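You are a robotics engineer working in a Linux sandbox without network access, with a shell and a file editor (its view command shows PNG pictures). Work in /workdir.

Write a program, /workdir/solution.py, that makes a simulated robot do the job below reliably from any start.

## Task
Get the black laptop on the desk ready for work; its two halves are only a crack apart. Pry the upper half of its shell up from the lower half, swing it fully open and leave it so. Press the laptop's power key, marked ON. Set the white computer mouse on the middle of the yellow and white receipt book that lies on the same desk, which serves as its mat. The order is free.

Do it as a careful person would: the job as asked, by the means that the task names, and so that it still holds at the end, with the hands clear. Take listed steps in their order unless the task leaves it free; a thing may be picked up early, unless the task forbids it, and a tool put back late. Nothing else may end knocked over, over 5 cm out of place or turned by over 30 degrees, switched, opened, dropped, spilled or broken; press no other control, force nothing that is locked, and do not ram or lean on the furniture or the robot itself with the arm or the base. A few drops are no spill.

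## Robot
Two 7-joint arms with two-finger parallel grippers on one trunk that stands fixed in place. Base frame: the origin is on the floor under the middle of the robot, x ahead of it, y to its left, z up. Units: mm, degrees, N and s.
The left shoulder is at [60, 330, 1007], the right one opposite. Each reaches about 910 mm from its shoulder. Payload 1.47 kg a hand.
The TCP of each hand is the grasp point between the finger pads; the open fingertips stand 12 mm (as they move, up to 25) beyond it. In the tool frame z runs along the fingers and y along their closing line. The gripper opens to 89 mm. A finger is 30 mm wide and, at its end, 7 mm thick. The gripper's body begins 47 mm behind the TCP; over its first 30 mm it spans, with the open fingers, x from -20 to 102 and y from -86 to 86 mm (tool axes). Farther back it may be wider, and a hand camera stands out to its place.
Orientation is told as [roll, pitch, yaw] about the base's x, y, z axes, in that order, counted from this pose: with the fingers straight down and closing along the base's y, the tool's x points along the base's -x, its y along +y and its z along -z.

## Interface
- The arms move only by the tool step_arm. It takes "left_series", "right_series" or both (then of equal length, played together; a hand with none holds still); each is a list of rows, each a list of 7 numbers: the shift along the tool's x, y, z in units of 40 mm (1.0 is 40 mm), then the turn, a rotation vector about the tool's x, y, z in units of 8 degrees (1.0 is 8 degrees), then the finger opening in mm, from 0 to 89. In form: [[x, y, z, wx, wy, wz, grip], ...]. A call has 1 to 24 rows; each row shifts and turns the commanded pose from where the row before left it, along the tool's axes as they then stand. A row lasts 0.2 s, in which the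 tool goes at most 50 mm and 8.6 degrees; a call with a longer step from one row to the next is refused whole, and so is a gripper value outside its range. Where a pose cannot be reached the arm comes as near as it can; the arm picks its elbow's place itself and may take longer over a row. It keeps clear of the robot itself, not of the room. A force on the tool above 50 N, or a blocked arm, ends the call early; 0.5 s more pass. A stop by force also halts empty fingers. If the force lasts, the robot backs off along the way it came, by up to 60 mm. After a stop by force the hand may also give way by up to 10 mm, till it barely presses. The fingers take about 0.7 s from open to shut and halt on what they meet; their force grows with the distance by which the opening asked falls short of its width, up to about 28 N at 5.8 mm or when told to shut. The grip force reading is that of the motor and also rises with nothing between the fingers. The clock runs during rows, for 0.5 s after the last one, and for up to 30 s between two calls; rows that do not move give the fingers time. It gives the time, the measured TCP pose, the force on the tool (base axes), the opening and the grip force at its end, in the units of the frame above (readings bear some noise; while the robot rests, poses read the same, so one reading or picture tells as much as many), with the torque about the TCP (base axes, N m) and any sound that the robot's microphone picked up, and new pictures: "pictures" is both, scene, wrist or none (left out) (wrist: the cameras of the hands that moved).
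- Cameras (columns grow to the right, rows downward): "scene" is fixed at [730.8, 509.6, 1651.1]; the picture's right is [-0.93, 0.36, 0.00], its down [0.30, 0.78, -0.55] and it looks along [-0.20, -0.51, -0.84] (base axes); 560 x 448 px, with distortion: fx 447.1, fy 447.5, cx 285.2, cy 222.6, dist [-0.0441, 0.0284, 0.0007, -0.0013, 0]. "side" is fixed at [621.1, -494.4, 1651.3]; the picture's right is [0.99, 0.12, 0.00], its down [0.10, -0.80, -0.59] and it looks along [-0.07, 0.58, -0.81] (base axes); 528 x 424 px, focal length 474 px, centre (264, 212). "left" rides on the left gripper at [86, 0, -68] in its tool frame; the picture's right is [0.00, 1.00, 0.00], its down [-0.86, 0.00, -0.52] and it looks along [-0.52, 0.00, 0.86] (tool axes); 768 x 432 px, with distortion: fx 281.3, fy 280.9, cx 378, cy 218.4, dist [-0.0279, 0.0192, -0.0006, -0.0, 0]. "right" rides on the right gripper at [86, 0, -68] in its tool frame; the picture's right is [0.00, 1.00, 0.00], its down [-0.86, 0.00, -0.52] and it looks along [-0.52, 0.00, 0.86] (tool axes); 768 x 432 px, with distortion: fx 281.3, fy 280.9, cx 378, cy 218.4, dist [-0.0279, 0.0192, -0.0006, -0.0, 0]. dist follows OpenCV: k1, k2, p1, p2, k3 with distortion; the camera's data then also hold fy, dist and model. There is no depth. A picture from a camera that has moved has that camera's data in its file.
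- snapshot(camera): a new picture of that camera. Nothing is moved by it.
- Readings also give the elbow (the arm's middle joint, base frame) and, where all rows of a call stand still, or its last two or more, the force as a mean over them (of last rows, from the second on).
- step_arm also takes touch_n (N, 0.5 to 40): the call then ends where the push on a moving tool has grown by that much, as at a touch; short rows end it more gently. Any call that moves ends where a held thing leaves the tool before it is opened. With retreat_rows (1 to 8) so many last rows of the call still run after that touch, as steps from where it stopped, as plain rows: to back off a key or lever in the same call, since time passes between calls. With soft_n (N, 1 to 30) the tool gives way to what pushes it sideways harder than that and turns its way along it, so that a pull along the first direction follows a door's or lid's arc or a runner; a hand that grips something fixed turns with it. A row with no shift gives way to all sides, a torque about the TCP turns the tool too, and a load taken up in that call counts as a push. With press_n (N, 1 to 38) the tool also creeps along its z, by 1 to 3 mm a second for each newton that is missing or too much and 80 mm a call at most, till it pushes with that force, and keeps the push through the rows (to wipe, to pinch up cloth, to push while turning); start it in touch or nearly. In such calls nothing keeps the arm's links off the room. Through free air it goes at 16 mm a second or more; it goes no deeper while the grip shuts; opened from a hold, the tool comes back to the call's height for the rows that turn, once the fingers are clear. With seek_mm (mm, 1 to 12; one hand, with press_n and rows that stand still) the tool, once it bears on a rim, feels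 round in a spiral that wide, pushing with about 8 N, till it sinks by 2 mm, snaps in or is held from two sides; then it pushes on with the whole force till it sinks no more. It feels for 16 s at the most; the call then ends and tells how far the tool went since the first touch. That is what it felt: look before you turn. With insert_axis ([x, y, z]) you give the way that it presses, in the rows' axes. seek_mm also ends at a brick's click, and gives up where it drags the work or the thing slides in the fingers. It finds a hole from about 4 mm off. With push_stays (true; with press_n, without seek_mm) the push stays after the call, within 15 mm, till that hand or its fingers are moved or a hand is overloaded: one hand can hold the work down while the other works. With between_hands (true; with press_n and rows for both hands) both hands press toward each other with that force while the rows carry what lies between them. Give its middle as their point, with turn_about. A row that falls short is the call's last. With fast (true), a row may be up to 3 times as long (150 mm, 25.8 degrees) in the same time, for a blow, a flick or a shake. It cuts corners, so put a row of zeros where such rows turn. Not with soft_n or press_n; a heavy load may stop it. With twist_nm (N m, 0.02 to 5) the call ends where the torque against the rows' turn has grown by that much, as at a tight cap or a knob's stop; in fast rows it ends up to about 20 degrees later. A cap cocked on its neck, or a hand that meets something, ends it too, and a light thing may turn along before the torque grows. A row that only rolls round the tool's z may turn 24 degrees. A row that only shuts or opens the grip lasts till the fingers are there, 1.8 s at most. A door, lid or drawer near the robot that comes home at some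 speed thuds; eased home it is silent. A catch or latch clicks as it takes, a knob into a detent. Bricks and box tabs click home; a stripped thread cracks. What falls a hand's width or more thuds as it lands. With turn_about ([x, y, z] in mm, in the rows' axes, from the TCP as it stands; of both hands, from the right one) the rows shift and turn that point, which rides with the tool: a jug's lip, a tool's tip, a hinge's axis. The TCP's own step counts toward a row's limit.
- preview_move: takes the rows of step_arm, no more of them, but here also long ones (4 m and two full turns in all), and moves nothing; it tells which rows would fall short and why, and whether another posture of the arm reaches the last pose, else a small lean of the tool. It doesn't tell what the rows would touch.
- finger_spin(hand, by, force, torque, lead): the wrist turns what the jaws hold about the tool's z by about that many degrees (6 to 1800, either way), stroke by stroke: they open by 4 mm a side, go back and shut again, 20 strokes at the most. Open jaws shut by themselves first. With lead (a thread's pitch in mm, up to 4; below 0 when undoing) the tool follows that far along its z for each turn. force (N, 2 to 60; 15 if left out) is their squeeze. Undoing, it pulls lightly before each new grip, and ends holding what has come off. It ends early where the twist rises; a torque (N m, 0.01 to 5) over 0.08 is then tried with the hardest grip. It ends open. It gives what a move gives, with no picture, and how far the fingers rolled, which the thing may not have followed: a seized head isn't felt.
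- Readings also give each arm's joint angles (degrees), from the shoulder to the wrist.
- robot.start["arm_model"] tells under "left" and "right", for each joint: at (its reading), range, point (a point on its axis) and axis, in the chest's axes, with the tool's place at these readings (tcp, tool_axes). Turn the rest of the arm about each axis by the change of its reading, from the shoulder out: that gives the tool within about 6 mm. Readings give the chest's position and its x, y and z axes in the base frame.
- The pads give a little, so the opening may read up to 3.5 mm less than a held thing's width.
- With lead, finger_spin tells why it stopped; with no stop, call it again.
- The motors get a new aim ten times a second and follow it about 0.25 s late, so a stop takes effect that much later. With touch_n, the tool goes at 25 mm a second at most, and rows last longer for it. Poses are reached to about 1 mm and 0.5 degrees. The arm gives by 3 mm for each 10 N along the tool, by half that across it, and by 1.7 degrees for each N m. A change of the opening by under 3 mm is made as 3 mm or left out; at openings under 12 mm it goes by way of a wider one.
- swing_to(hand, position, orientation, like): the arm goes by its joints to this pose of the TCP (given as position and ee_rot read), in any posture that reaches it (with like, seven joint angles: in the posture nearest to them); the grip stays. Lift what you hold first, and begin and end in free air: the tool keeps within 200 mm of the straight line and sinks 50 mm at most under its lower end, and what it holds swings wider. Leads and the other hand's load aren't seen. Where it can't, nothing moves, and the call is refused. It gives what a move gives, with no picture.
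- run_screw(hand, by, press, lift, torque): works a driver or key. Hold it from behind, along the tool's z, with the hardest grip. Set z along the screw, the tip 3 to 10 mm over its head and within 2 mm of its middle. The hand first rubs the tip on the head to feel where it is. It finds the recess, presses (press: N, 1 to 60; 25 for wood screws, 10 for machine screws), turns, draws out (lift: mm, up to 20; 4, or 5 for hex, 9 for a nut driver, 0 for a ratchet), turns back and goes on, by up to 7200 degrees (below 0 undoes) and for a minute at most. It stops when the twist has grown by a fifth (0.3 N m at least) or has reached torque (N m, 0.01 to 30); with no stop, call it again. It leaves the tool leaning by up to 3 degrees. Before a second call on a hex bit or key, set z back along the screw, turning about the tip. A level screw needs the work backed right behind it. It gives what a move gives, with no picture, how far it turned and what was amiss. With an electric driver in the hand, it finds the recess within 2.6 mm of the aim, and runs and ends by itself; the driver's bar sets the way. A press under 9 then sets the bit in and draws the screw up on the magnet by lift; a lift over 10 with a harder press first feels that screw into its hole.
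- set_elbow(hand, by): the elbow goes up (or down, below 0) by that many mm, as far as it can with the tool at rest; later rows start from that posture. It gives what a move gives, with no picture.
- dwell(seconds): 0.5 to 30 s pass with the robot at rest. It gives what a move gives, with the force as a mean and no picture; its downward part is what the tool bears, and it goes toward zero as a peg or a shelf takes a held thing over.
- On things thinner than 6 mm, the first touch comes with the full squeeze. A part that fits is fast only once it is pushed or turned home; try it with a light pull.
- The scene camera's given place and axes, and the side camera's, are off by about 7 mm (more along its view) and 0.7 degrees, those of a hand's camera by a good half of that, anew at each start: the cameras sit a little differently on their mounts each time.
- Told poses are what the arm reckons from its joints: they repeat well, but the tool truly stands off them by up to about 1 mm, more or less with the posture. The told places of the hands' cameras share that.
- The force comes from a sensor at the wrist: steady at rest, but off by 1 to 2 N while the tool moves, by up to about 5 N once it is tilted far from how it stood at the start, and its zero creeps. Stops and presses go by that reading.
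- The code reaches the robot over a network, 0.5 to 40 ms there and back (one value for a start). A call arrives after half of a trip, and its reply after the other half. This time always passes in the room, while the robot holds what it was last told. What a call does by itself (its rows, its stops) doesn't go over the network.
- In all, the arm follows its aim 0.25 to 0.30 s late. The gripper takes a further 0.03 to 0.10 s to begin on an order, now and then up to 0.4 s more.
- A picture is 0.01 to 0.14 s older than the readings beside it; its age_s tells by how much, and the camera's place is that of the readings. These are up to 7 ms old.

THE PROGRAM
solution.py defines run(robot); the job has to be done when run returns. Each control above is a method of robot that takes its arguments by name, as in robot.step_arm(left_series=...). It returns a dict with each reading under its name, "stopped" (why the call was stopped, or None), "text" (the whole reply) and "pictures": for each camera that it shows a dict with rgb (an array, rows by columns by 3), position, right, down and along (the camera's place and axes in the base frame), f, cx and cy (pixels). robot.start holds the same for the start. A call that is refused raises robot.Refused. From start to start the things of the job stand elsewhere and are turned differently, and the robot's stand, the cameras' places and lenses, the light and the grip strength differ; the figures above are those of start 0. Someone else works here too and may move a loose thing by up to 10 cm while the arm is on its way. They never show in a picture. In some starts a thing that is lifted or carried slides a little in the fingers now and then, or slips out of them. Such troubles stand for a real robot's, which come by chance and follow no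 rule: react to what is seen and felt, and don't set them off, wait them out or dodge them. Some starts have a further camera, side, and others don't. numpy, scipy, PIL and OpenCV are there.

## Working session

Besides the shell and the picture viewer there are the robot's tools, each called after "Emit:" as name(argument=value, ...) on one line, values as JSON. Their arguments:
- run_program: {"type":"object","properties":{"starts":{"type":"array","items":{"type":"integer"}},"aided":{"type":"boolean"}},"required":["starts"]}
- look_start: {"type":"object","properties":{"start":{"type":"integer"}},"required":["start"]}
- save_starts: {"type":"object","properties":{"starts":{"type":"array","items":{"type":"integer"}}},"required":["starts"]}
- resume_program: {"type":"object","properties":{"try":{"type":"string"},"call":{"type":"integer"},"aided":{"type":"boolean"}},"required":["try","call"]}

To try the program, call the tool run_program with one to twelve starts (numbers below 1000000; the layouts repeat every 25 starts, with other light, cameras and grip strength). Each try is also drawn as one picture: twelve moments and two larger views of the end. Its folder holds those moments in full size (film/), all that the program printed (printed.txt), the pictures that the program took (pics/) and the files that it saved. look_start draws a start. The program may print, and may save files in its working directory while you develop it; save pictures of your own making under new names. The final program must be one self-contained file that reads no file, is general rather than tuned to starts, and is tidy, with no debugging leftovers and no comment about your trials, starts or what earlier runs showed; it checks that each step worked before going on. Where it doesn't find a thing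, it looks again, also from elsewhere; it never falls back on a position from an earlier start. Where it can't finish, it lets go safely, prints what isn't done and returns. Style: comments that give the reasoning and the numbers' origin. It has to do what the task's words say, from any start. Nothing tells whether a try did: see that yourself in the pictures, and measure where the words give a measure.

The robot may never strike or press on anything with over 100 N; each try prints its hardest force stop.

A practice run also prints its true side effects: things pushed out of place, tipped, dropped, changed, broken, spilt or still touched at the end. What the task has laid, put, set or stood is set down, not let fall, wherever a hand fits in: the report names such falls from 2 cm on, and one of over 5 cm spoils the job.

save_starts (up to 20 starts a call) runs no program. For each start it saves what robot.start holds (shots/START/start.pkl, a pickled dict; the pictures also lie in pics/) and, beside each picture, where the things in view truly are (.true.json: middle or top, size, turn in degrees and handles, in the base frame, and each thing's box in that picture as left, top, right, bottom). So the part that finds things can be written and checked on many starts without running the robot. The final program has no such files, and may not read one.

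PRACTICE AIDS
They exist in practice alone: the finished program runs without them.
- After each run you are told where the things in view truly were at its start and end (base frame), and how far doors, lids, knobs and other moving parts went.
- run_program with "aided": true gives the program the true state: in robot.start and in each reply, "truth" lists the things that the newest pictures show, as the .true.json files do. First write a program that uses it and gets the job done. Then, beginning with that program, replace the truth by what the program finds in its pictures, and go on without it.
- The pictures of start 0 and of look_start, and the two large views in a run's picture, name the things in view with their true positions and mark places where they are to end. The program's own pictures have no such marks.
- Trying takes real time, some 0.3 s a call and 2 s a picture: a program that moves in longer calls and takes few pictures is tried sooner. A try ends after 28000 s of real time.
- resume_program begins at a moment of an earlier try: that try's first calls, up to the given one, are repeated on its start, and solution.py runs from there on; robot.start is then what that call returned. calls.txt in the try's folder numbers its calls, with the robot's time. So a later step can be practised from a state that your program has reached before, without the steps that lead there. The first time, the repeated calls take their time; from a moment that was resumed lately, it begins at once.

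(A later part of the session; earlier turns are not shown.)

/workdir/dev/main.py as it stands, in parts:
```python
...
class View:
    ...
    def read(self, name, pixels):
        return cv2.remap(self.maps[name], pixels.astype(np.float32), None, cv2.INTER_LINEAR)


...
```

```bash
cd /workdir && cp dev/main.py solution.py; for s in 786 4221; do echo "== $s"; grep -B24 -A3 "SETBACK the mouse was held" runs/022_start$s/log.txt | cut -c1-170; done; echo == 455; sed -n 17,52p runs/022_start455/log.txt | cut -c1-150
```

```text
== 786
== 4221
v08 laptop [669.9  38.4 750.4   1.3  95.3] err [0.4 1.4 0.4 0.1 0.3] q [0.58, 0.4]
  letters 95 True [3305, 2979]
v08 book [662.  285.5 750.4  89.8] err [ 2.   0.5  0.4 -0.2] q [1.0, 0.5, 0.39]
v08 mouse [ 583.4 -159.9  750.4   -1. ] err [-1.6 -0.9  0.4 -0. ] q [0.92, 0.92, 0.91, 0.45, 0.42]
       109.3 swing l  [ 449.7  430.  1000.2] F [ 0.2 -0.3 -0.7] op 88.8 q [ -1 -39 -17 161   3  18 -21]  
       110.7 swing r  [ 482.1 -159.4  915.1] F [-3.1 -0.9 -0.4] op 88.8 q [-40 -28  64 158 -27  -7  59]  
       111.7 step_ r  [ 482.1 -159.4  915.2] F [-2.7 -0.9 -0.7] op 67.5 q [-40 -28  64 158 -27  -7  59]  
       113.4 step_ r  [ 525.  -158.2  843.2] F [-3.4 -0.6 -0.3] op 67.5 q [-82 -36 103 151 -24 -23  63]  
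v09 mouse [ 583.2 -158.9  750.4   -1.2] err [-1.8  0.1  0.4 -0.2] q [0.9]
       115.8 step_ r  [ 555.2 -158.2  812.8] F [-3.5 -0.7 -0.6] op 67.5 q [-95 -42 114 145 -24 -26  65]  
v10 mouse [ 584.4 -159.   750.4    0.4] err [-0.6 -0.   0.4  1.4] q [0.87]
       118.7 step_ r {'touch_n': 4} [ 580.  -160.8  806. ] F [-2.8 -0.5 -0.2] op 67.5 q [-103  -43  118  140  -26  -28   65]  
       121.3 step_ r {'touch_n': 4} [ 579.4 -160.8  778.3] F [-2.9 -0.8 -0.6] op 67.5 q [-104  -50  120  139  -25  -32   68]  
       122.7 step_ r  [ 579.4 -161.8  778.3] F [-2.8 -0.4  0. ] op 55.5 q [-105  -50  120  139  -25  -32   68]  
       124.7 step_ r  [ 579.2 -160.6  803.2] F [-3.1 -0.6 -1.4] op 55.5 q [-103  -45  118  140  -27  -29   67]  
       126.2 step_ r {'touch_n': 5} [ 587.3 -153.5  803. ] F [-2.5 -0.7 -1.2] op 55.5 q [-116  -46  122  135  -42  -44   59]  
v11 held [ 0.6  0.2 -2.8 -1.7] err [-0.2  0.4 -2.  -0.2] 0.82
       132.6 step_ r {'touch_n': 5} [584.6 -35.7 804.7] F [-1.7 -0.1 -1.3] op 55.5 q [-113  -45  128  125  -45  -37   62]  
       136.0 step_ r {'touch_n': 5} [582.7  33.7 805.1] F [-1.5  0.2 -0.8] op 55.5 q [-115  -46  135  116  -51  -32   65]  
v12 held [ 0.   0.   1.1 -2.1] err [-0.7 -0.4 -1.5 -0.3] 0.9
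       142.5 step_ r {'touch_n': 5} [582.  150.8 805.6] F [-1.1  0.3 -0.8] op 55.2 q [-126  -48  154   95  -66  -19   75]  
       146.8 step_ r {'touch_n': 5} [579.6 219.6 805.2] F [-0.8  0.  -1.1] op 54.5 q [-111  -80  107   57  -76  -46  132]  
v13 held [-0.1  0.3 -2.6 -8.2] err [-0.3 -0.7 -1.5 -0.5] 0.89
       149.5 step_ r {'touch_n': 5} [593.5 230.9 804.8] F [-1.4  0.1 -1.2] op 54.5 q [-124  -85  105   28  -88  -45  155]  
SETBACK the mouse was held up on its way
       153.1 step_ r {'touch_n': 3} [593.5 230.9 790.4] F [-0.9  0.  -1.3] op 54.5 q [-122  -85  107   33  -86  -44  150] stopped in row 10 (right hand): TOUCH now  
       154.3 step_ r {'touch_n': 3} [593.9 231.5 789.1] F [-0.7  0.1 -1.6] op 54.5 q [-122  -85  107   32  -86  -43  150] stopped in row 3 (right hand): TOUCH now l 
       155.3 step_ r  [593.4 230.9 789.6] F [-1.3  0.2 -0.8] op 70.5 q [-121  -85  107   34  -86  -43  149]  
== 455
       31.5 step_ l  [564.7  54.5 783.5] F [-0.8 -0.9  2.3] op 0.0 q [ 36  44   0 134  18 -58  89]  
       33.9 step_ l {'touch_n': 6} [608.9  55.9 783.1] F [-0.7 -0.8  2.5] op 0.0 q [ 33  46  -1 127  14 -53  89]  
       35.9 step_ l {'touch_n': 4} [608.4  56.  778.1] F [-0.8 -0.5  3. ] op 0.0 q [ 33  47   0 126  14 -54  89] stopped in row 7 (left hand): TOUCH n
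       38.0 step_ l {'press_n': 30} [607.4  56.2 777.6] F [ 4.9 -0.8 30.1] op 0.0 q [ 32  50   0 126  14 -58  89]  
       39.4 step_ r  [569.2 -64.9 781.9] F [ 0.1 -0.1 -0.3] op 0.0 q [ 37  51  -5 132  11 -70  95]  
       42.0 step_ r {'touch_n': 8} [615.3 -63.4 782.5] F [ 0.1 -0.2 -0.3] op 0.0 q [ 35  53  -7 124   7 -64  96]  
       47.4 step_ r  [682.8 -59.  898.9] F [ -6.5  -0.6 -14.3] op 0.0 q [ 36  50  -8 114  16 -65  92]  
       51.5 step_ r  [785.  -50.  941.7] F [-12.5   2.9  -6.8] op 0.0 q [ 35  56 -10  88  25 -48  84]  
       52.3 step_ r  [787.2 -50.1 942.2] F [-13.4   2.5  -6.5] op 0.0 q [ 35  57 -10  88  25 -48  84]  
       53.0 step_ r  [790.3 -49.9 942.4] F [-13.1   2.3  -6.3] op 0.0 q [ 35  57 -10  87  26 -47  84]  
       53.8 step_ r  [792.7 -49.6 942.5] F [-13.3   2.1  -6.2] op 0.0 q [ 35  58 -10  86  26 -47  84]  
       54.6 step_ r  [795.4 -49.7 942.7] F [-13.3   2.2  -6.3] op 0.0 q [ 34  58 -10  85  26 -46  84]  
       55.4 step_ r  [797.8 -49.4 942.8] F [-13.2   2.1  -6.1] op 0.0 q [ 34  58 -10  85  26 -46  83]  
       56.1 step_ r  [800.1 -49.7 942.9] F [-12.8   2.6  -5.6] op 0.0 q [ 34  59 -11  84  26 -46  83]  
       56.9 step_ r  [802.9 -49.3 942.7] F [-13.2   2.5  -5.8] op 0.0 q [ 34  59 -11  83  26 -45  83]  
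       57.7 step_ r  [805.3 -49.1 942.8] F [-13.4   2.7  -5.8] op 0.0 q [ 34  60 -11  82  26 -45  83]  
       58.5 step_ r  [807.7 -49.8 943.5] F [-13.4   2.6  -5.4] op 0.0 q [ 34  60 -11  82  26 -44  83]  
       59.2 step_ r  [810.7 -49.7 943.3] F [-13.3   2.6  -0.1] op 0.0 q [ 34  60 -11  80  26 -44  83]  
       60.0 step_ r  [813.1 -49.5 943.3] F [-13.5   2.5  -0.4] op 0.0 q [ 34  61 -11  80  26 -44  83]  
       60.8 step_ r  [816.1 -49.6 943.9] F [-12.8   2.7  -0.1] op 0.0 q [ 33  62 -11  78  26 -43  83]  
       61.5 step_ r  [818.  -49.2 944.6] F [-14.6   2.4  -0.4] op 0.0 q [ 33  62 -11  78  26 -43  83]  
       62.3 step_ r  [820.3 -48.7 945.7] F [-14.1   2.7  -1.4] op 0.0 q [ 33  62 -11  77  26 -43  83]  
       63.1 step_ r  [822.2 -48.3 946.1] F [-17.2   2.6  -0.5] op 0.0 q [ 33  63 -11  76  26 -42  82]  
       64.6 step_ r  [811.2 -51.  938.8] F [ 0.1 -0.3  0.1] op 0.0 q [ 34  61 -11  80  26 -44  83]  
       67.2 step_ r  [743.  -62.8 946.2] F [ 0.9 -0.3 -0.2] op 0.0 q [ 36  50 -10 102  24 -54  85]  
       69.0 step_ r  [599.7 -62.6 946.5] F [ 0.7 -0.3 -0.1] op 0.0 q [ 44  36  -6 130  32 -71  86]  
       71.9 swing r  [ 500.4 -189.4  985.3] F [ 0.5 -0.5 -0.2] op 0.0 q [-24 -25  42 163 -10 -20  28]  
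       74.0 step_ l  [607.8  54.6 783.5] F [-0.7 -0.7  2.3] op 0.0 q [ 32  46   0 127  15 -53  88]  
       75.8 step_ l  [549.4  74.2 818. ] F [-0.3 -0.9  2.4] op 0.0 q [ 33  36   2 142  17 -58  88]  
       77.2 step_ l  [549.4  73.8 909.8] F [-0.6 -0.9  2.3] op 0.0 q [ 34  17   2 146  23 -44  82]  
       79.1 swing l  [499.3 189.8 984.6] F [-0.7 -1.6  2.4] op 0.0 q [-24 -25  41 163 -11 -20  27]  
       81.3 step_ r  [ 499.4 -189.7  985. ] F [ 0.5 -0.2  0.2] op 88.7 q [-24 -25  41 163 -11 -20  28]  
       82.6 step_ l  [500.  189.7 985.3] F [-0.6 -1.1  2.1] op 88.7 q [-23 -25  41 163 -11 -19  27]  
  letters 8 True [2172, 2266]
  letters 36 True [95, 1827]
v05 laptop [729.4 -10.7 749.8   4.4  94.3] err [-0.4  0.2 -0.2 -0.2 -0.7] q [0.8, 0.61]
```

```bash
cd /workdir && md5sum solution.py dev/main.py dev/main_021.py && wc -l solution.py && python -c "import ast;ast.parse(open('solution.py').read());print('ok')" && sed -n 1,460p solution.py
```

```text
45f364d53e4132d2e8184e7dbb7203c9  solution.py
45f364d53e4132d2e8184e7dbb7203c9  dev/main.py
45f364d53e4132d2e8184e7dbb7203c9  dev/main_021.py
917 solution.py
ok
"""Open the laptop, press its ON key and set the mouse on the receipt book.

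The job runs in rounds: both hand cameras survey the desk, the first thing that
is not yet as it should be is worked on, and the hands withdraw. Each survey is
thus the check of the round before, and a slip or a thing that someone has
moved only costs one more round.

Units are mm, degrees and N. The pose of a thing is [x, y, z of its underside,
yaw]; the laptop's has the lid's angle as a fifth value. The pose of a hand is
(TCP position, matrix whose columns are the tool's axes).
"""
import copy
import itertools

import cv2
import numpy as np
from scipy.spatial.transform import Rotation

# Sizes of the things, measured in calibrated pictures of them.
# The laptop's frame: origin under the lower half's middle, x toward the hinge.
LAPTOP = (217.5, 306.0, 10.5)
LID = (207.0, 304.0, 4.5)
HINGE = np.array([99.5, 0.0, 14.0])
KEY_TOP = 12.0
PALM_REST = -82.0  # x of a strip where the mouse would stand safely, short of the space bar
BOOK = (160.0, 100.0, 10.0)  # its frame's x points toward the label's end
MOUSE = (50.0, 28.0, 18.0)  # semi-axes of its dome, which is widest at WAIST
WAIST = 9.0
DESK = 750.0  # the usual height of a desk: a first guess, then seen and felt

FINGER_HALF, TIP_THICK, OPEN = 14.7, 6.8, 89.0
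SIDE = {"right": -1, "left": 1}
OTHER = {"right": "left", "left": "right"}
UP = np.array([0.0, 0.0, 1.0])
FINGERS_DOWN = np.diag([-1.0, 1.0, -1.0])


class Setback(Exception):
    """A step did not work as expected; the job looks again and repeats it."""


# ------------------------------------------------------------------ geometry

def turn(axes, degrees):
    return Rotation.from_euler(axes, degrees, degrees=True).as_matrix()


def wrap(degrees, period=360.0):
    return (degrees + period / 2) % period - period / 2


def ramp(value, zero, one):
    return np.clip((value - zero) / (one - zero), 0.0, 1.0)


def placed(pose, points):
    """From a thing's frame to the base frame."""
    return np.asarray(points, float) @ turn("z", pose[3]).T + pose[:3]


def local(pose, points):
    """From the base frame to a thing's frame."""
    return (np.asarray(points, float) - pose[:3]) @ turn("z", pose[3])


def apart(a, b):
    return np.linalg.norm(a[..., :2] - b[:2], axis=-1)


def outside(points, size):
    """How far points lie outside a centred rectangle (negative inside)."""
    return np.max(abs(points[..., :2]) - np.array(size[:2]) / 2, axis=-1)


def grid(xs, ys, z):
    return np.stack([*np.meshgrid(xs, ys, indexing="ij"), np.full((len(xs), len(ys)), z)], axis=-1)


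def box(xs, ys, zs, cuts=2):
    """Corner points; with more cuts, an edge that passes behind a camera is still partly usable."""
    return np.array(list(itertools.product(np.linspace(*xs, cuts), np.linspace(*ys, cuts), zs)))


def tip_reach(opening):
    """How far the fingertips stand beyond the TCP: they swing on 55 mm links, 12 mm open and 24 mm shut."""
    return np.sqrt(55.0 ** 2 - (opening / 2 - 8.5) ** 2) - 30.5


# Shapes are lists of convex parts, each given by points.

def finger_parts(opening):
    tip, inner = tip_reach(opening), opening / 2
    finger = [box((-FINGER_HALF, FINGER_HALF), (inner, inner + TIP_THICK), (tip - 36, tip)),
              box((-10.5, 10.5), (inner + 3, inner + 11.3), (tip - 36, tip - 18))]
    return finger + [part * [1, -1, 1] for part in finger]


def link_parts(opening):
    tip, inner = tip_reach(opening), opening / 2
    link = np.vstack([box((-13, 15), (inner, inner + 15), (tip - 38,)),
                      box((-13, 15), (inner - 15, inner + 55), (tip - 68,))])
    return [link, link * [1, -1, 1]]


def laptop_parts(pose):
    base = box((-LAPTOP[0] / 2, LAPTOP[0] / 2), (-LAPTOP[1] / 2, LAPTOP[1] / 2), (2, LAPTOP[2]), 4)
    lid = box((-LID[0], 0), (-LID[1] / 2, LID[1] / 2), (0, LID[2]), 4) @ turn("y", pose[4]).T + HINGE
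    return [placed(pose, base), placed(pose, lid)]


def mouse_parts(pose):
    around, up = np.radians(np.mgrid[0:360:10, -30:90:20]).reshape(2, -1)
    dome = np.column_stack([np.cos(around) * np.cos(up), np.sin(around) * np.cos(up), np.sin(up)])
    return [placed(pose, dome * MOUSE + WAIST * UP)]


def book_parts(pose):
    """What is bright of the book: the pages' edges, and the cover but for 7 mm of black spine along one side."""
    def block(xs, y):
        return placed(pose, np.vstack([box(xs, (-50, y), BOOK[2:], 3), box(xs, (-50, y - 10), (2,), 3)]))

    return [block((-47, 80), 43), block((-80, -46), 50)]  # the cream band at the end covers the spine


# -------------------------------------------------------------------- seeing

WOOD = np.array([1.0, 0.62, 0.41], np.float32)  # the desk's red, green and blue in neutral light


def woodiness(r, g, b):
    return (ramp(g / r, 0.80, 0.72) * ramp(g / r, 0.45, 0.53)
            * ramp(b / g, 0.45, 0.55) * ramp(b / g, 0.92, 0.82) * ramp(r, 50, 80))


class View:
    """A picture with its camera, sorted into colour maps that run from 0 to 1."""

    def __init__(self, picture, origin, axes):
        self.origin, self.axes = origin, axes
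        self.focal = np.array([picture["f"], picture.get("fy", picture["f"])])
        self.centre = np.array([picture["cx"], picture["cy"]])
        self.dist = picture.get("dist", np.zeros(5))
        rgb = cv2.GaussianBlur(np.asarray(picture["rgb"], np.float32), (0, 0), 0.8) + 1
        # The desk's wood sets the scale of brightness and the colour balance. Its sheen varies
        # about as much as the cameras' cast does, so the balance is corrected only in part.
        wood = rgb[woodiness(*cv2.split(rgb)) > 0.8]
        usual = np.median(wood, axis=0) if len(wood) > 0.02 * rgb[..., 0].size else np.percentile(rgb, 75) * WOOD
        r, g, b = cv2.split(np.float32(rgb * (usual[0] * WOOD / usual) ** 0.6))
        # Ratios of the channels hold in sun and shade: white has all near 1, the book's yellow G/R 0.85 and B/G 0.22.
        # Grey has the ratios of white, so the less yellow a colour is, the brighter it must be to count as cover.
        cover = ramp(g / r, 0.66, 0.80) * ramp((g - 0.45 * b) / usual[0], 0.28, 0.52)
        # Pale blue paper, at B/R 1.2, counts half, so that the mouse has an outline on it.
        white = (ramp(b / r, 0.50, 0.92) - 0.5 * ramp(b / r, 1.06, 1.20)) * ramp(b / usual[0], 0.25, 0.60)
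        self.maps = {"wood": woodiness(r, g, b), "cover": cover, "yellow": cover * ramp(b / g, 0.55, 0.38),
                     "white": white, "dark": ramp(r / usual[0], 0.85, 0.25),
                     "light": g / usual[0], "clear": np.ones_like(r)}

    def without(self, parts):
        """The same view, with what these parts hide marked as unseen."""
        clear = self.maps["clear"].copy()
        for part in parts:
            hull = cv2.convexHull(self.project(part).astype(np.int32))
            cv2.fillConvexPoly(clear, hull, 0)
            cv2.polylines(clear, [hull], True, 0, 10)
        view = copy.copy(self)
        view.maps = dict(self.maps, clear=clear)
        return view

    def depth(self, points):
        return (points - self.origin) @ self.axes[2]

    def rays(self, points):
        seen = (points - self.origin) @ self.axes.T
        return seen[..., :2] / np.maximum(seen[..., 2:], 1.0)

    def project(self, points):
        x, y = np.moveaxis(np.clip(self.rays(points), -4, 4), -1, 0)
        k1, k2, p1, p2, k3 = self.dist
        r2 = x * x + y * y
        gain = 1 + r2 * (k1 + r2 * (k2 + r2 * k3))
        bent = np.stack([x * gain + 2 * p1 * x * y + p2 * (r2 + 2 * x * x),
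                         y * gain + p1 * (r2 + 2 * y * y) + 2 * p2 * x * y], axis=-1)
        return bent * self.focal + self.centre

    def read(self, name, pixels):
        return cv2.remap(self.maps[name], pixels.astype(np.float32), None, cv2.INTER_LINEAR)


def shown(views, name, points, unseen):
    """A colour map's values at a grid of points in the room; the nearest camera counts most."""
    total, weights = 1e-6 * unseen, 1e-6
    for view in views:
        pixels = view.project(points)
        nearness = (300 / np.linalg.norm(points - view.origin, axis=-1)) ** 4
        weight = view.read("clear", pixels) * (view.depth(points) > 0) * nearness
        total, weights = total + weight * view.read(name, pixels), weights + weight
    return (total / weights).astype(np.float32)


CELL = 4.0
AREA = grid(np.arange(440, 920, CELL), np.arange(-560, 480, CELL), 0.0)  # all that the arms can reach of a desk


def search(views, desk, rise, patches, yaws, count):
    """Rough poses, best first, from a map of the desk seen from above.

    A patch is (colour, weight, region in the thing's frame); a pose scores the
    weighted sum of each colour's share of its region.
    """
    maps = {name: shown(views, name, AREA + (desk + rise) * UP, 0.4) for name, _, _ in patches}
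    kernel = grid(*[np.arange(-52, 53) * CELL] * 2, 0.0)
    scores = np.zeros((len(yaws), *AREA.shape[:2]))
    for score, yaw in zip(scores, yaws):
        for name, weight, region in patches:
            mask = region(kernel @ turn("z", yaw)).astype(np.float32)
            score += weight * cv2.filter2D(maps[name], -1, mask / mask.sum(), borderType=cv2.BORDER_REPLICATE)
    poses = []
    for _ in range(count):
        k, i, j = np.unravel_index(np.argmax(scores), scores.shape)
        poses.append(np.array([*AREA[i, j, :2], desk, yaws[k]]))
        scores[(abs(wrap(yaws - yaws[k])) < 30)[:, None, None] & (apart(AREA, AREA[i, j]) < 14)] = -np.inf
    return poses


def outline(view, parts, spacing):
    """Marks along a shape's outline in a view, each as (corner, next corner, share of the way)."""
    hulls, first = [], 0
    for part in parts:
        ahead = np.flatnonzero(view.depth(part) > 15)
        if len(ahead) >= 3:
            flat = view.rays(part[ahead]).astype(np.float32)
            order = cv2.convexHull(flat, returnPoints=False)[:, 0]
            hulls.append((first + ahead[order], flat[order]))
        first += len(part)
    corners, marks = np.vstack(parts), [np.zeros((0, 3))]
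    for ring, polygon in hulls:
        after = np.roll(ring, -1)
        lengths = np.linalg.norm(corners[after] - corners[ring], axis=1)
        ends = np.cumsum(lengths)
        along = np.arange(spacing / 2, ends[-1], spacing)
        edge = np.searchsorted(ends, along)
        own = np.column_stack([ring[edge], after[edge], 1 - (ends[edge] - along) / lengths[edge]])
        free = [all(cv2.pointPolygonTest(other, ray, True) < -2e-3 for _, other in hulls if other is not polygon)
                for ray in view.rays(marked(parts, own)).tolist()]
        marks.append(own[np.array(free, bool)])
    return np.vstack(marks)


def marked(parts, marks, slide=0.0):
    corners = np.vstack(parts)
    a, b = corners[marks[:, 0].astype(int)], corners[marks[:, 1].astype(int)]
    return a + (marks[:, 2:] + slide) * (b - a)


def match_edges(view, parts, colour, spacing, radius):
    """Looks across the outline, up to radius mm, for the place where the colour ends."""
    marks = outline(view, parts, spacing)
    if len(marks):
        marks = marks[view.read("clear", view.project(marked(parts, marks))[None])[0] > 0.99]
    if not len(marks):
        return None
    pixels = view.project(marked(parts, marks))
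    tangent = view.project(marked(parts, marks, 1e-3)) - pixels
    normal = tangent[:, ::-1] * [1, -1] / (np.linalg.norm(tangent, axis=1, keepdims=True) + 1e-12)
    pixel_mm = view.depth(marked(parts, marks)) / view.focal[0]
    reach = np.maximum(radius / pixel_mm, 2.0)[:, None]
    offsets = np.arange(-np.ceil(reach.max()) - 2, np.ceil(reach.max()) + 2.1, 0.5)
    line = pixels[:, None] + offsets[:, None] * normal[:, None]
    profile, clear = view.read(colour, line), view.read("clear", line) > 0.99
    drop = (profile[:, :-6] - profile[:, 6:]) * (clear[:, :-6] & clear[:, 6:])  # over 3 pixels, a blurred edge's width
    offsets = offsets[3:-3]
    peaks = drop * ((drop >= np.roll(drop, 1, 1)) & (drop >= np.roll(drop, -1, 1)) & (abs(offsets) <= reach))
    best = np.argmax(peaks * (1 - 0.5 * (offsets / reach) ** 2), axis=1)
    found = peaks[np.arange(len(best)), best] > 0.15
    return view, marks, normal, pixels + offsets[best, None] * normal, found, pixel_mm


def fit(shape, guess, sigma, views, colour, spacing, radius):
    """Moves a shape until its outline lies on the colour's edges in all views.

    sigma tells how far each value may be expected to differ from the guess.
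    Returns the values and the share of the visible outline that lies on an edge.
    """
    guess, sigma = np.array(guess, float), np.array(sigma, float)
    value = guess.copy()
    for reach in np.geomspace(radius, 1.5, 6):
        matches = [m for m in (match_edges(v, shape(value), colour, spacing, reach) for v in views) if m]
        if not matches:
            return value, 0.0
        found, pixel_mm = (np.concatenate([m[k] for m in matches]) for k in (4, 5))

        def misses(values):
            parts = shape(values)
            return np.concatenate([((view.project(marked(parts, marks)) - edge) * normal).sum(axis=1)
                                   for view, marks, normal, edge, _, _ in matches])

        for _ in range(3):  # Gauss-Newton steps in which stray edges lose their weight
            miss = misses(value)
            slope = np.column_stack([misses(value + step) - miss for step in 0.05 * np.eye(len(value))]) / 0.05
            weight = found / (1 + (miss / np.maximum(reach / pixel_mm / 4, 0.7)) ** 2) ** 2
            value -= np.linalg.solve(slope.T @ (weight[:, None] * slope) + np.diag(sigma ** -2),
                                     slope.T @ (weight * miss) + (value - guess) / sigma ** 2)
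    return value, np.mean(found & (abs(misses(value)) < np.maximum(1.5, 1.2 / pixel_mm)))


def colour_share(views, colour, pose, half_length, half_width, rise):
    """The share that has this colour, of what is seen of a patch."""
    patch = grid(np.linspace(-half_length, half_length, 31), np.linspace(-half_width, half_width, 15), rise)
    values = shown(views, colour, placed(pose, patch), -1.0)
    return np.sum(values > 0.4) / max(np.sum(values > -0.5), values.size / 4)


def nearest(views, pose):
    """Small things are measured by the nearest camera alone: it sees them largest and most from above."""
    return [min(views, key=lambda view: apart(view.origin, pose))]


def best_of(fits, least, name):
    pose, quality = max(fits, key=lambda pair: pair[1], default=(None, 0.0))
    if quality < least:
        raise Setback(f"the {name} is not seen")
    return pose


def rough_laptops(views, desk):
    """A dark rectangle with wood in front and beside it, tried with the lid at several angles."""
    patches = [("dark", 1, lambda p: outside(p, LAPTOP) < 0),
               ("wood", -1, lambda p: outside(p, LAPTOP) < 0),
               ("wood", 1, lambda p: (abs(outside(p, LAPTOP) - 12) < 12) & (p[..., 0] < HINGE[0]))]
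    pose = search(views, desk, 15, patches, np.arange(-45, 46, 5), 1)[0]
    return [np.append(pose, lid) for lid in (10, 35, 65, 92)]


def rough_books(views, desk):
    patches = [("yellow", 1, lambda p: (outside(p, BOOK) < 0) & (p[..., 0] > -45)),
               ("white", 0.5, lambda p: (outside(p, BOOK) < 0) & (p[..., 0] < -48)),
               ("cover", 1, lambda p: outside(p, BOOK) < 0),
               ("cover", -1, lambda p: abs(outside(p, BOOK) - 8) < 8)]
    return search(views, desk, BOOK[2], patches, np.arange(0, 360, 10), 3)


def rough_mice(views, desk):
    """A white oval in a ring of another colour. A full oval counts most, which rules out the book's label."""
    def radius(p):
        return np.linalg.norm(p[..., :2] / MOUSE[:2], axis=-1)

    patches = [("white", 2.5, lambda p: radius(p) < 0.9), ("white", -1, lambda p: abs(radius(p) - 1.4) < 0.25)]
    return search(views, desk, 14, patches, np.arange(-90, 90, 12), 20)


def find_book(views, guesses):
    """Bright edges beside the book can take a fit too, but then the cover does not fill it."""
    fits = []
    for guess in guesses:
        view = nearest(views, guess)
        pose, quality = fit(book_parts, guess, (10, 10, 0.1, 8), view, "cover", 5, 10)
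        filled, yellow = (colour_share(view, colour, pose, 78, 41, BOOK[2]) for colour in ("cover", "yellow"))
        if yellow > 0.03:  # little is seen of it past a mouse in the hand
            fits.append((pose, quality * filled ** 3))
    return best_of(fits, 0.45, "book")


def find_power_key(views, laptop):
    """Searches the laptop's deck for a key that stands alone and bears the letters ON."""
    drawing = np.zeros((300, 480), np.float32)  # 10 pixels a mm: a 15 x 13 mm key with 12 x 6 mm of text
    cv2.rectangle(drawing, (165, 85), (315, 215), 0.15, -1)
    cv2.ellipse(drawing, (208, 150), (21, 25), 0, 0, 360, 1, 10)
    cv2.polylines(drawing, [np.array([[250, 176], [250, 124], [288, 176], [288, 124]])], False, 1, 10)
    drawing = cv2.resize(drawing, None, fx=0.2, fy=0.2, interpolation=cv2.INTER_AREA)
    deck = placed(laptop, grid(np.arange(115, -110, -0.5), np.arange(165, -165, -0.5), KEY_TOP))
    i, j = np.array(drawing.shape) // 2
    fits = []
    for view in views:
        pixel_mm = np.linalg.norm(placed(laptop, 0.7 * HINGE) - view.origin) / view.focal[0]
        pixels = view.project(deck)
        match = cv2.matchTemplate(view.read("light", pixels), cv2.GaussianBlur(drawing, (0, 0), 2 * pixel_mm),
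                                  cv2.TM_CCOEFF_NORMED)
        match *= cv2.erode(view.read("clear", pixels), np.ones((16, 28)))[i:i + match.shape[0], j:j + match.shape[1]]
        row, column = np.unravel_index(np.argmax(match), match.shape)
        fits.append((deck[row + i, column + j], match[row, column]))
    return best_of(fits, 0.78, "ON key")  # a single letter correlates with the drawing to 0.7 at most


def shows_letters(views, laptop):
    """Whether bright strokes under 13 mm wide are seen where this pose puts the lid.

    The shell is plain, and a screen that is off only mirrors the room, blurred.
    """
    face = grid(np.arange(25 - LID[0], -25), np.arange(25 - LID[1] / 2, LID[1] / 2 - 25), 0.0)
    points = placed(laptop, face @ turn("y", laptop[4]).T + HINGE)
    strokes = [cv2.morphologyEx(view.read("light", view.project(points)), cv2.MORPH_TOPHAT, np.ones((13, 13)))
               for view in views]
    return max(np.sum(stroke > 0.2) for stroke in strokes) > 500  # square mm, a short word


# -------------------------------------------------------------------- moving

def aim(azimuth, tilt, roll):
    """Tool axes with the fingers tilted from straight down toward an azimuth.

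    At a roll of 180 the camera is on the upper side, at 90 on the left, at -90 on the right.
    """
    return turn("z", azimuth) @ turn("y", -tilt) @ FINGERS_DOWN @ turn("z", roll)


def shifted(pose, by):
    return pose[0] + by, pose[1]


def edge_at(point, axes, edge):
    """The pose that puts the upper (1) or lower (-1) edge of the shut fingertips at a point."""
    upward = axes[:, 1] * np.sign(axes[2, 1])
    return point - tip_reach(0) * axes[:, 2] - edge * TIP_THICK * upward, axes


def grasp_pose(seat, azimuth, tilt):
    """Fingers across the waist of a mouse that stands at seat, their lowest corner 3 mm above its underside."""
    sin, cos = np.sin(np.radians(tilt)), np.cos(np.radians(tilt))
    offset = [-7 * sin, 0, 3 + tip_reach(2 * MOUSE[1]) * cos + FINGER_HALF * sin]
    return seat[:3] + turn("z", azimuth) @ offset, aim(azimuth, tilt, 180)


def shoulder(hand):
    return np.array([60.0, 330.0 * SIDE[hand], 1007.0])


def bearing(hand, point):
    x, y, _ = point[:3] - shoulder(hand)
    return np.degrees(np.arctan2(y, x))


def reaches(hand, pose):
    """By the arm's model, the wrist lies 247 mm behind the TCP and 76 mm aside, up to 644 mm from the shoulder."""
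    arm = pose[0] - 247 * pose[1][:, 2] - shoulder(hand)
    along = arm @ pose[1][:, 2]
    return np.hypot(along, np.sqrt(arm @ arm - along ** 2) - 76) < 644 - 8


class Arms:
    """The robot's controls in terms of poses in the base frame."""

    def __init__(self, robot):
        self.robot = robot
        self.readings = dict(robot.start)
        self.grip = {hand: OPEN for hand in SIDE}
        self.mount = {}  # each hand camera's place and axes in the tool frame
        self.heard = ""

    def call(self, control, **arguments):
        try:
            reply = getattr(self.robot, control)(**arguments)
        except self.robot.Refused as refusal:
            raise Setback(f"{control} was refused: {refusal}") from None
        self.readings.update(reply)
        self.heard += str(reply.get("heard", ""))
        return reply

    def pose(self, hand):
        return (np.array(self.readings[hand + "_position"], float),
                turn("xyz", self.readings[hand + "_ee_rot"]) @ FINGERS_DOWN)
```

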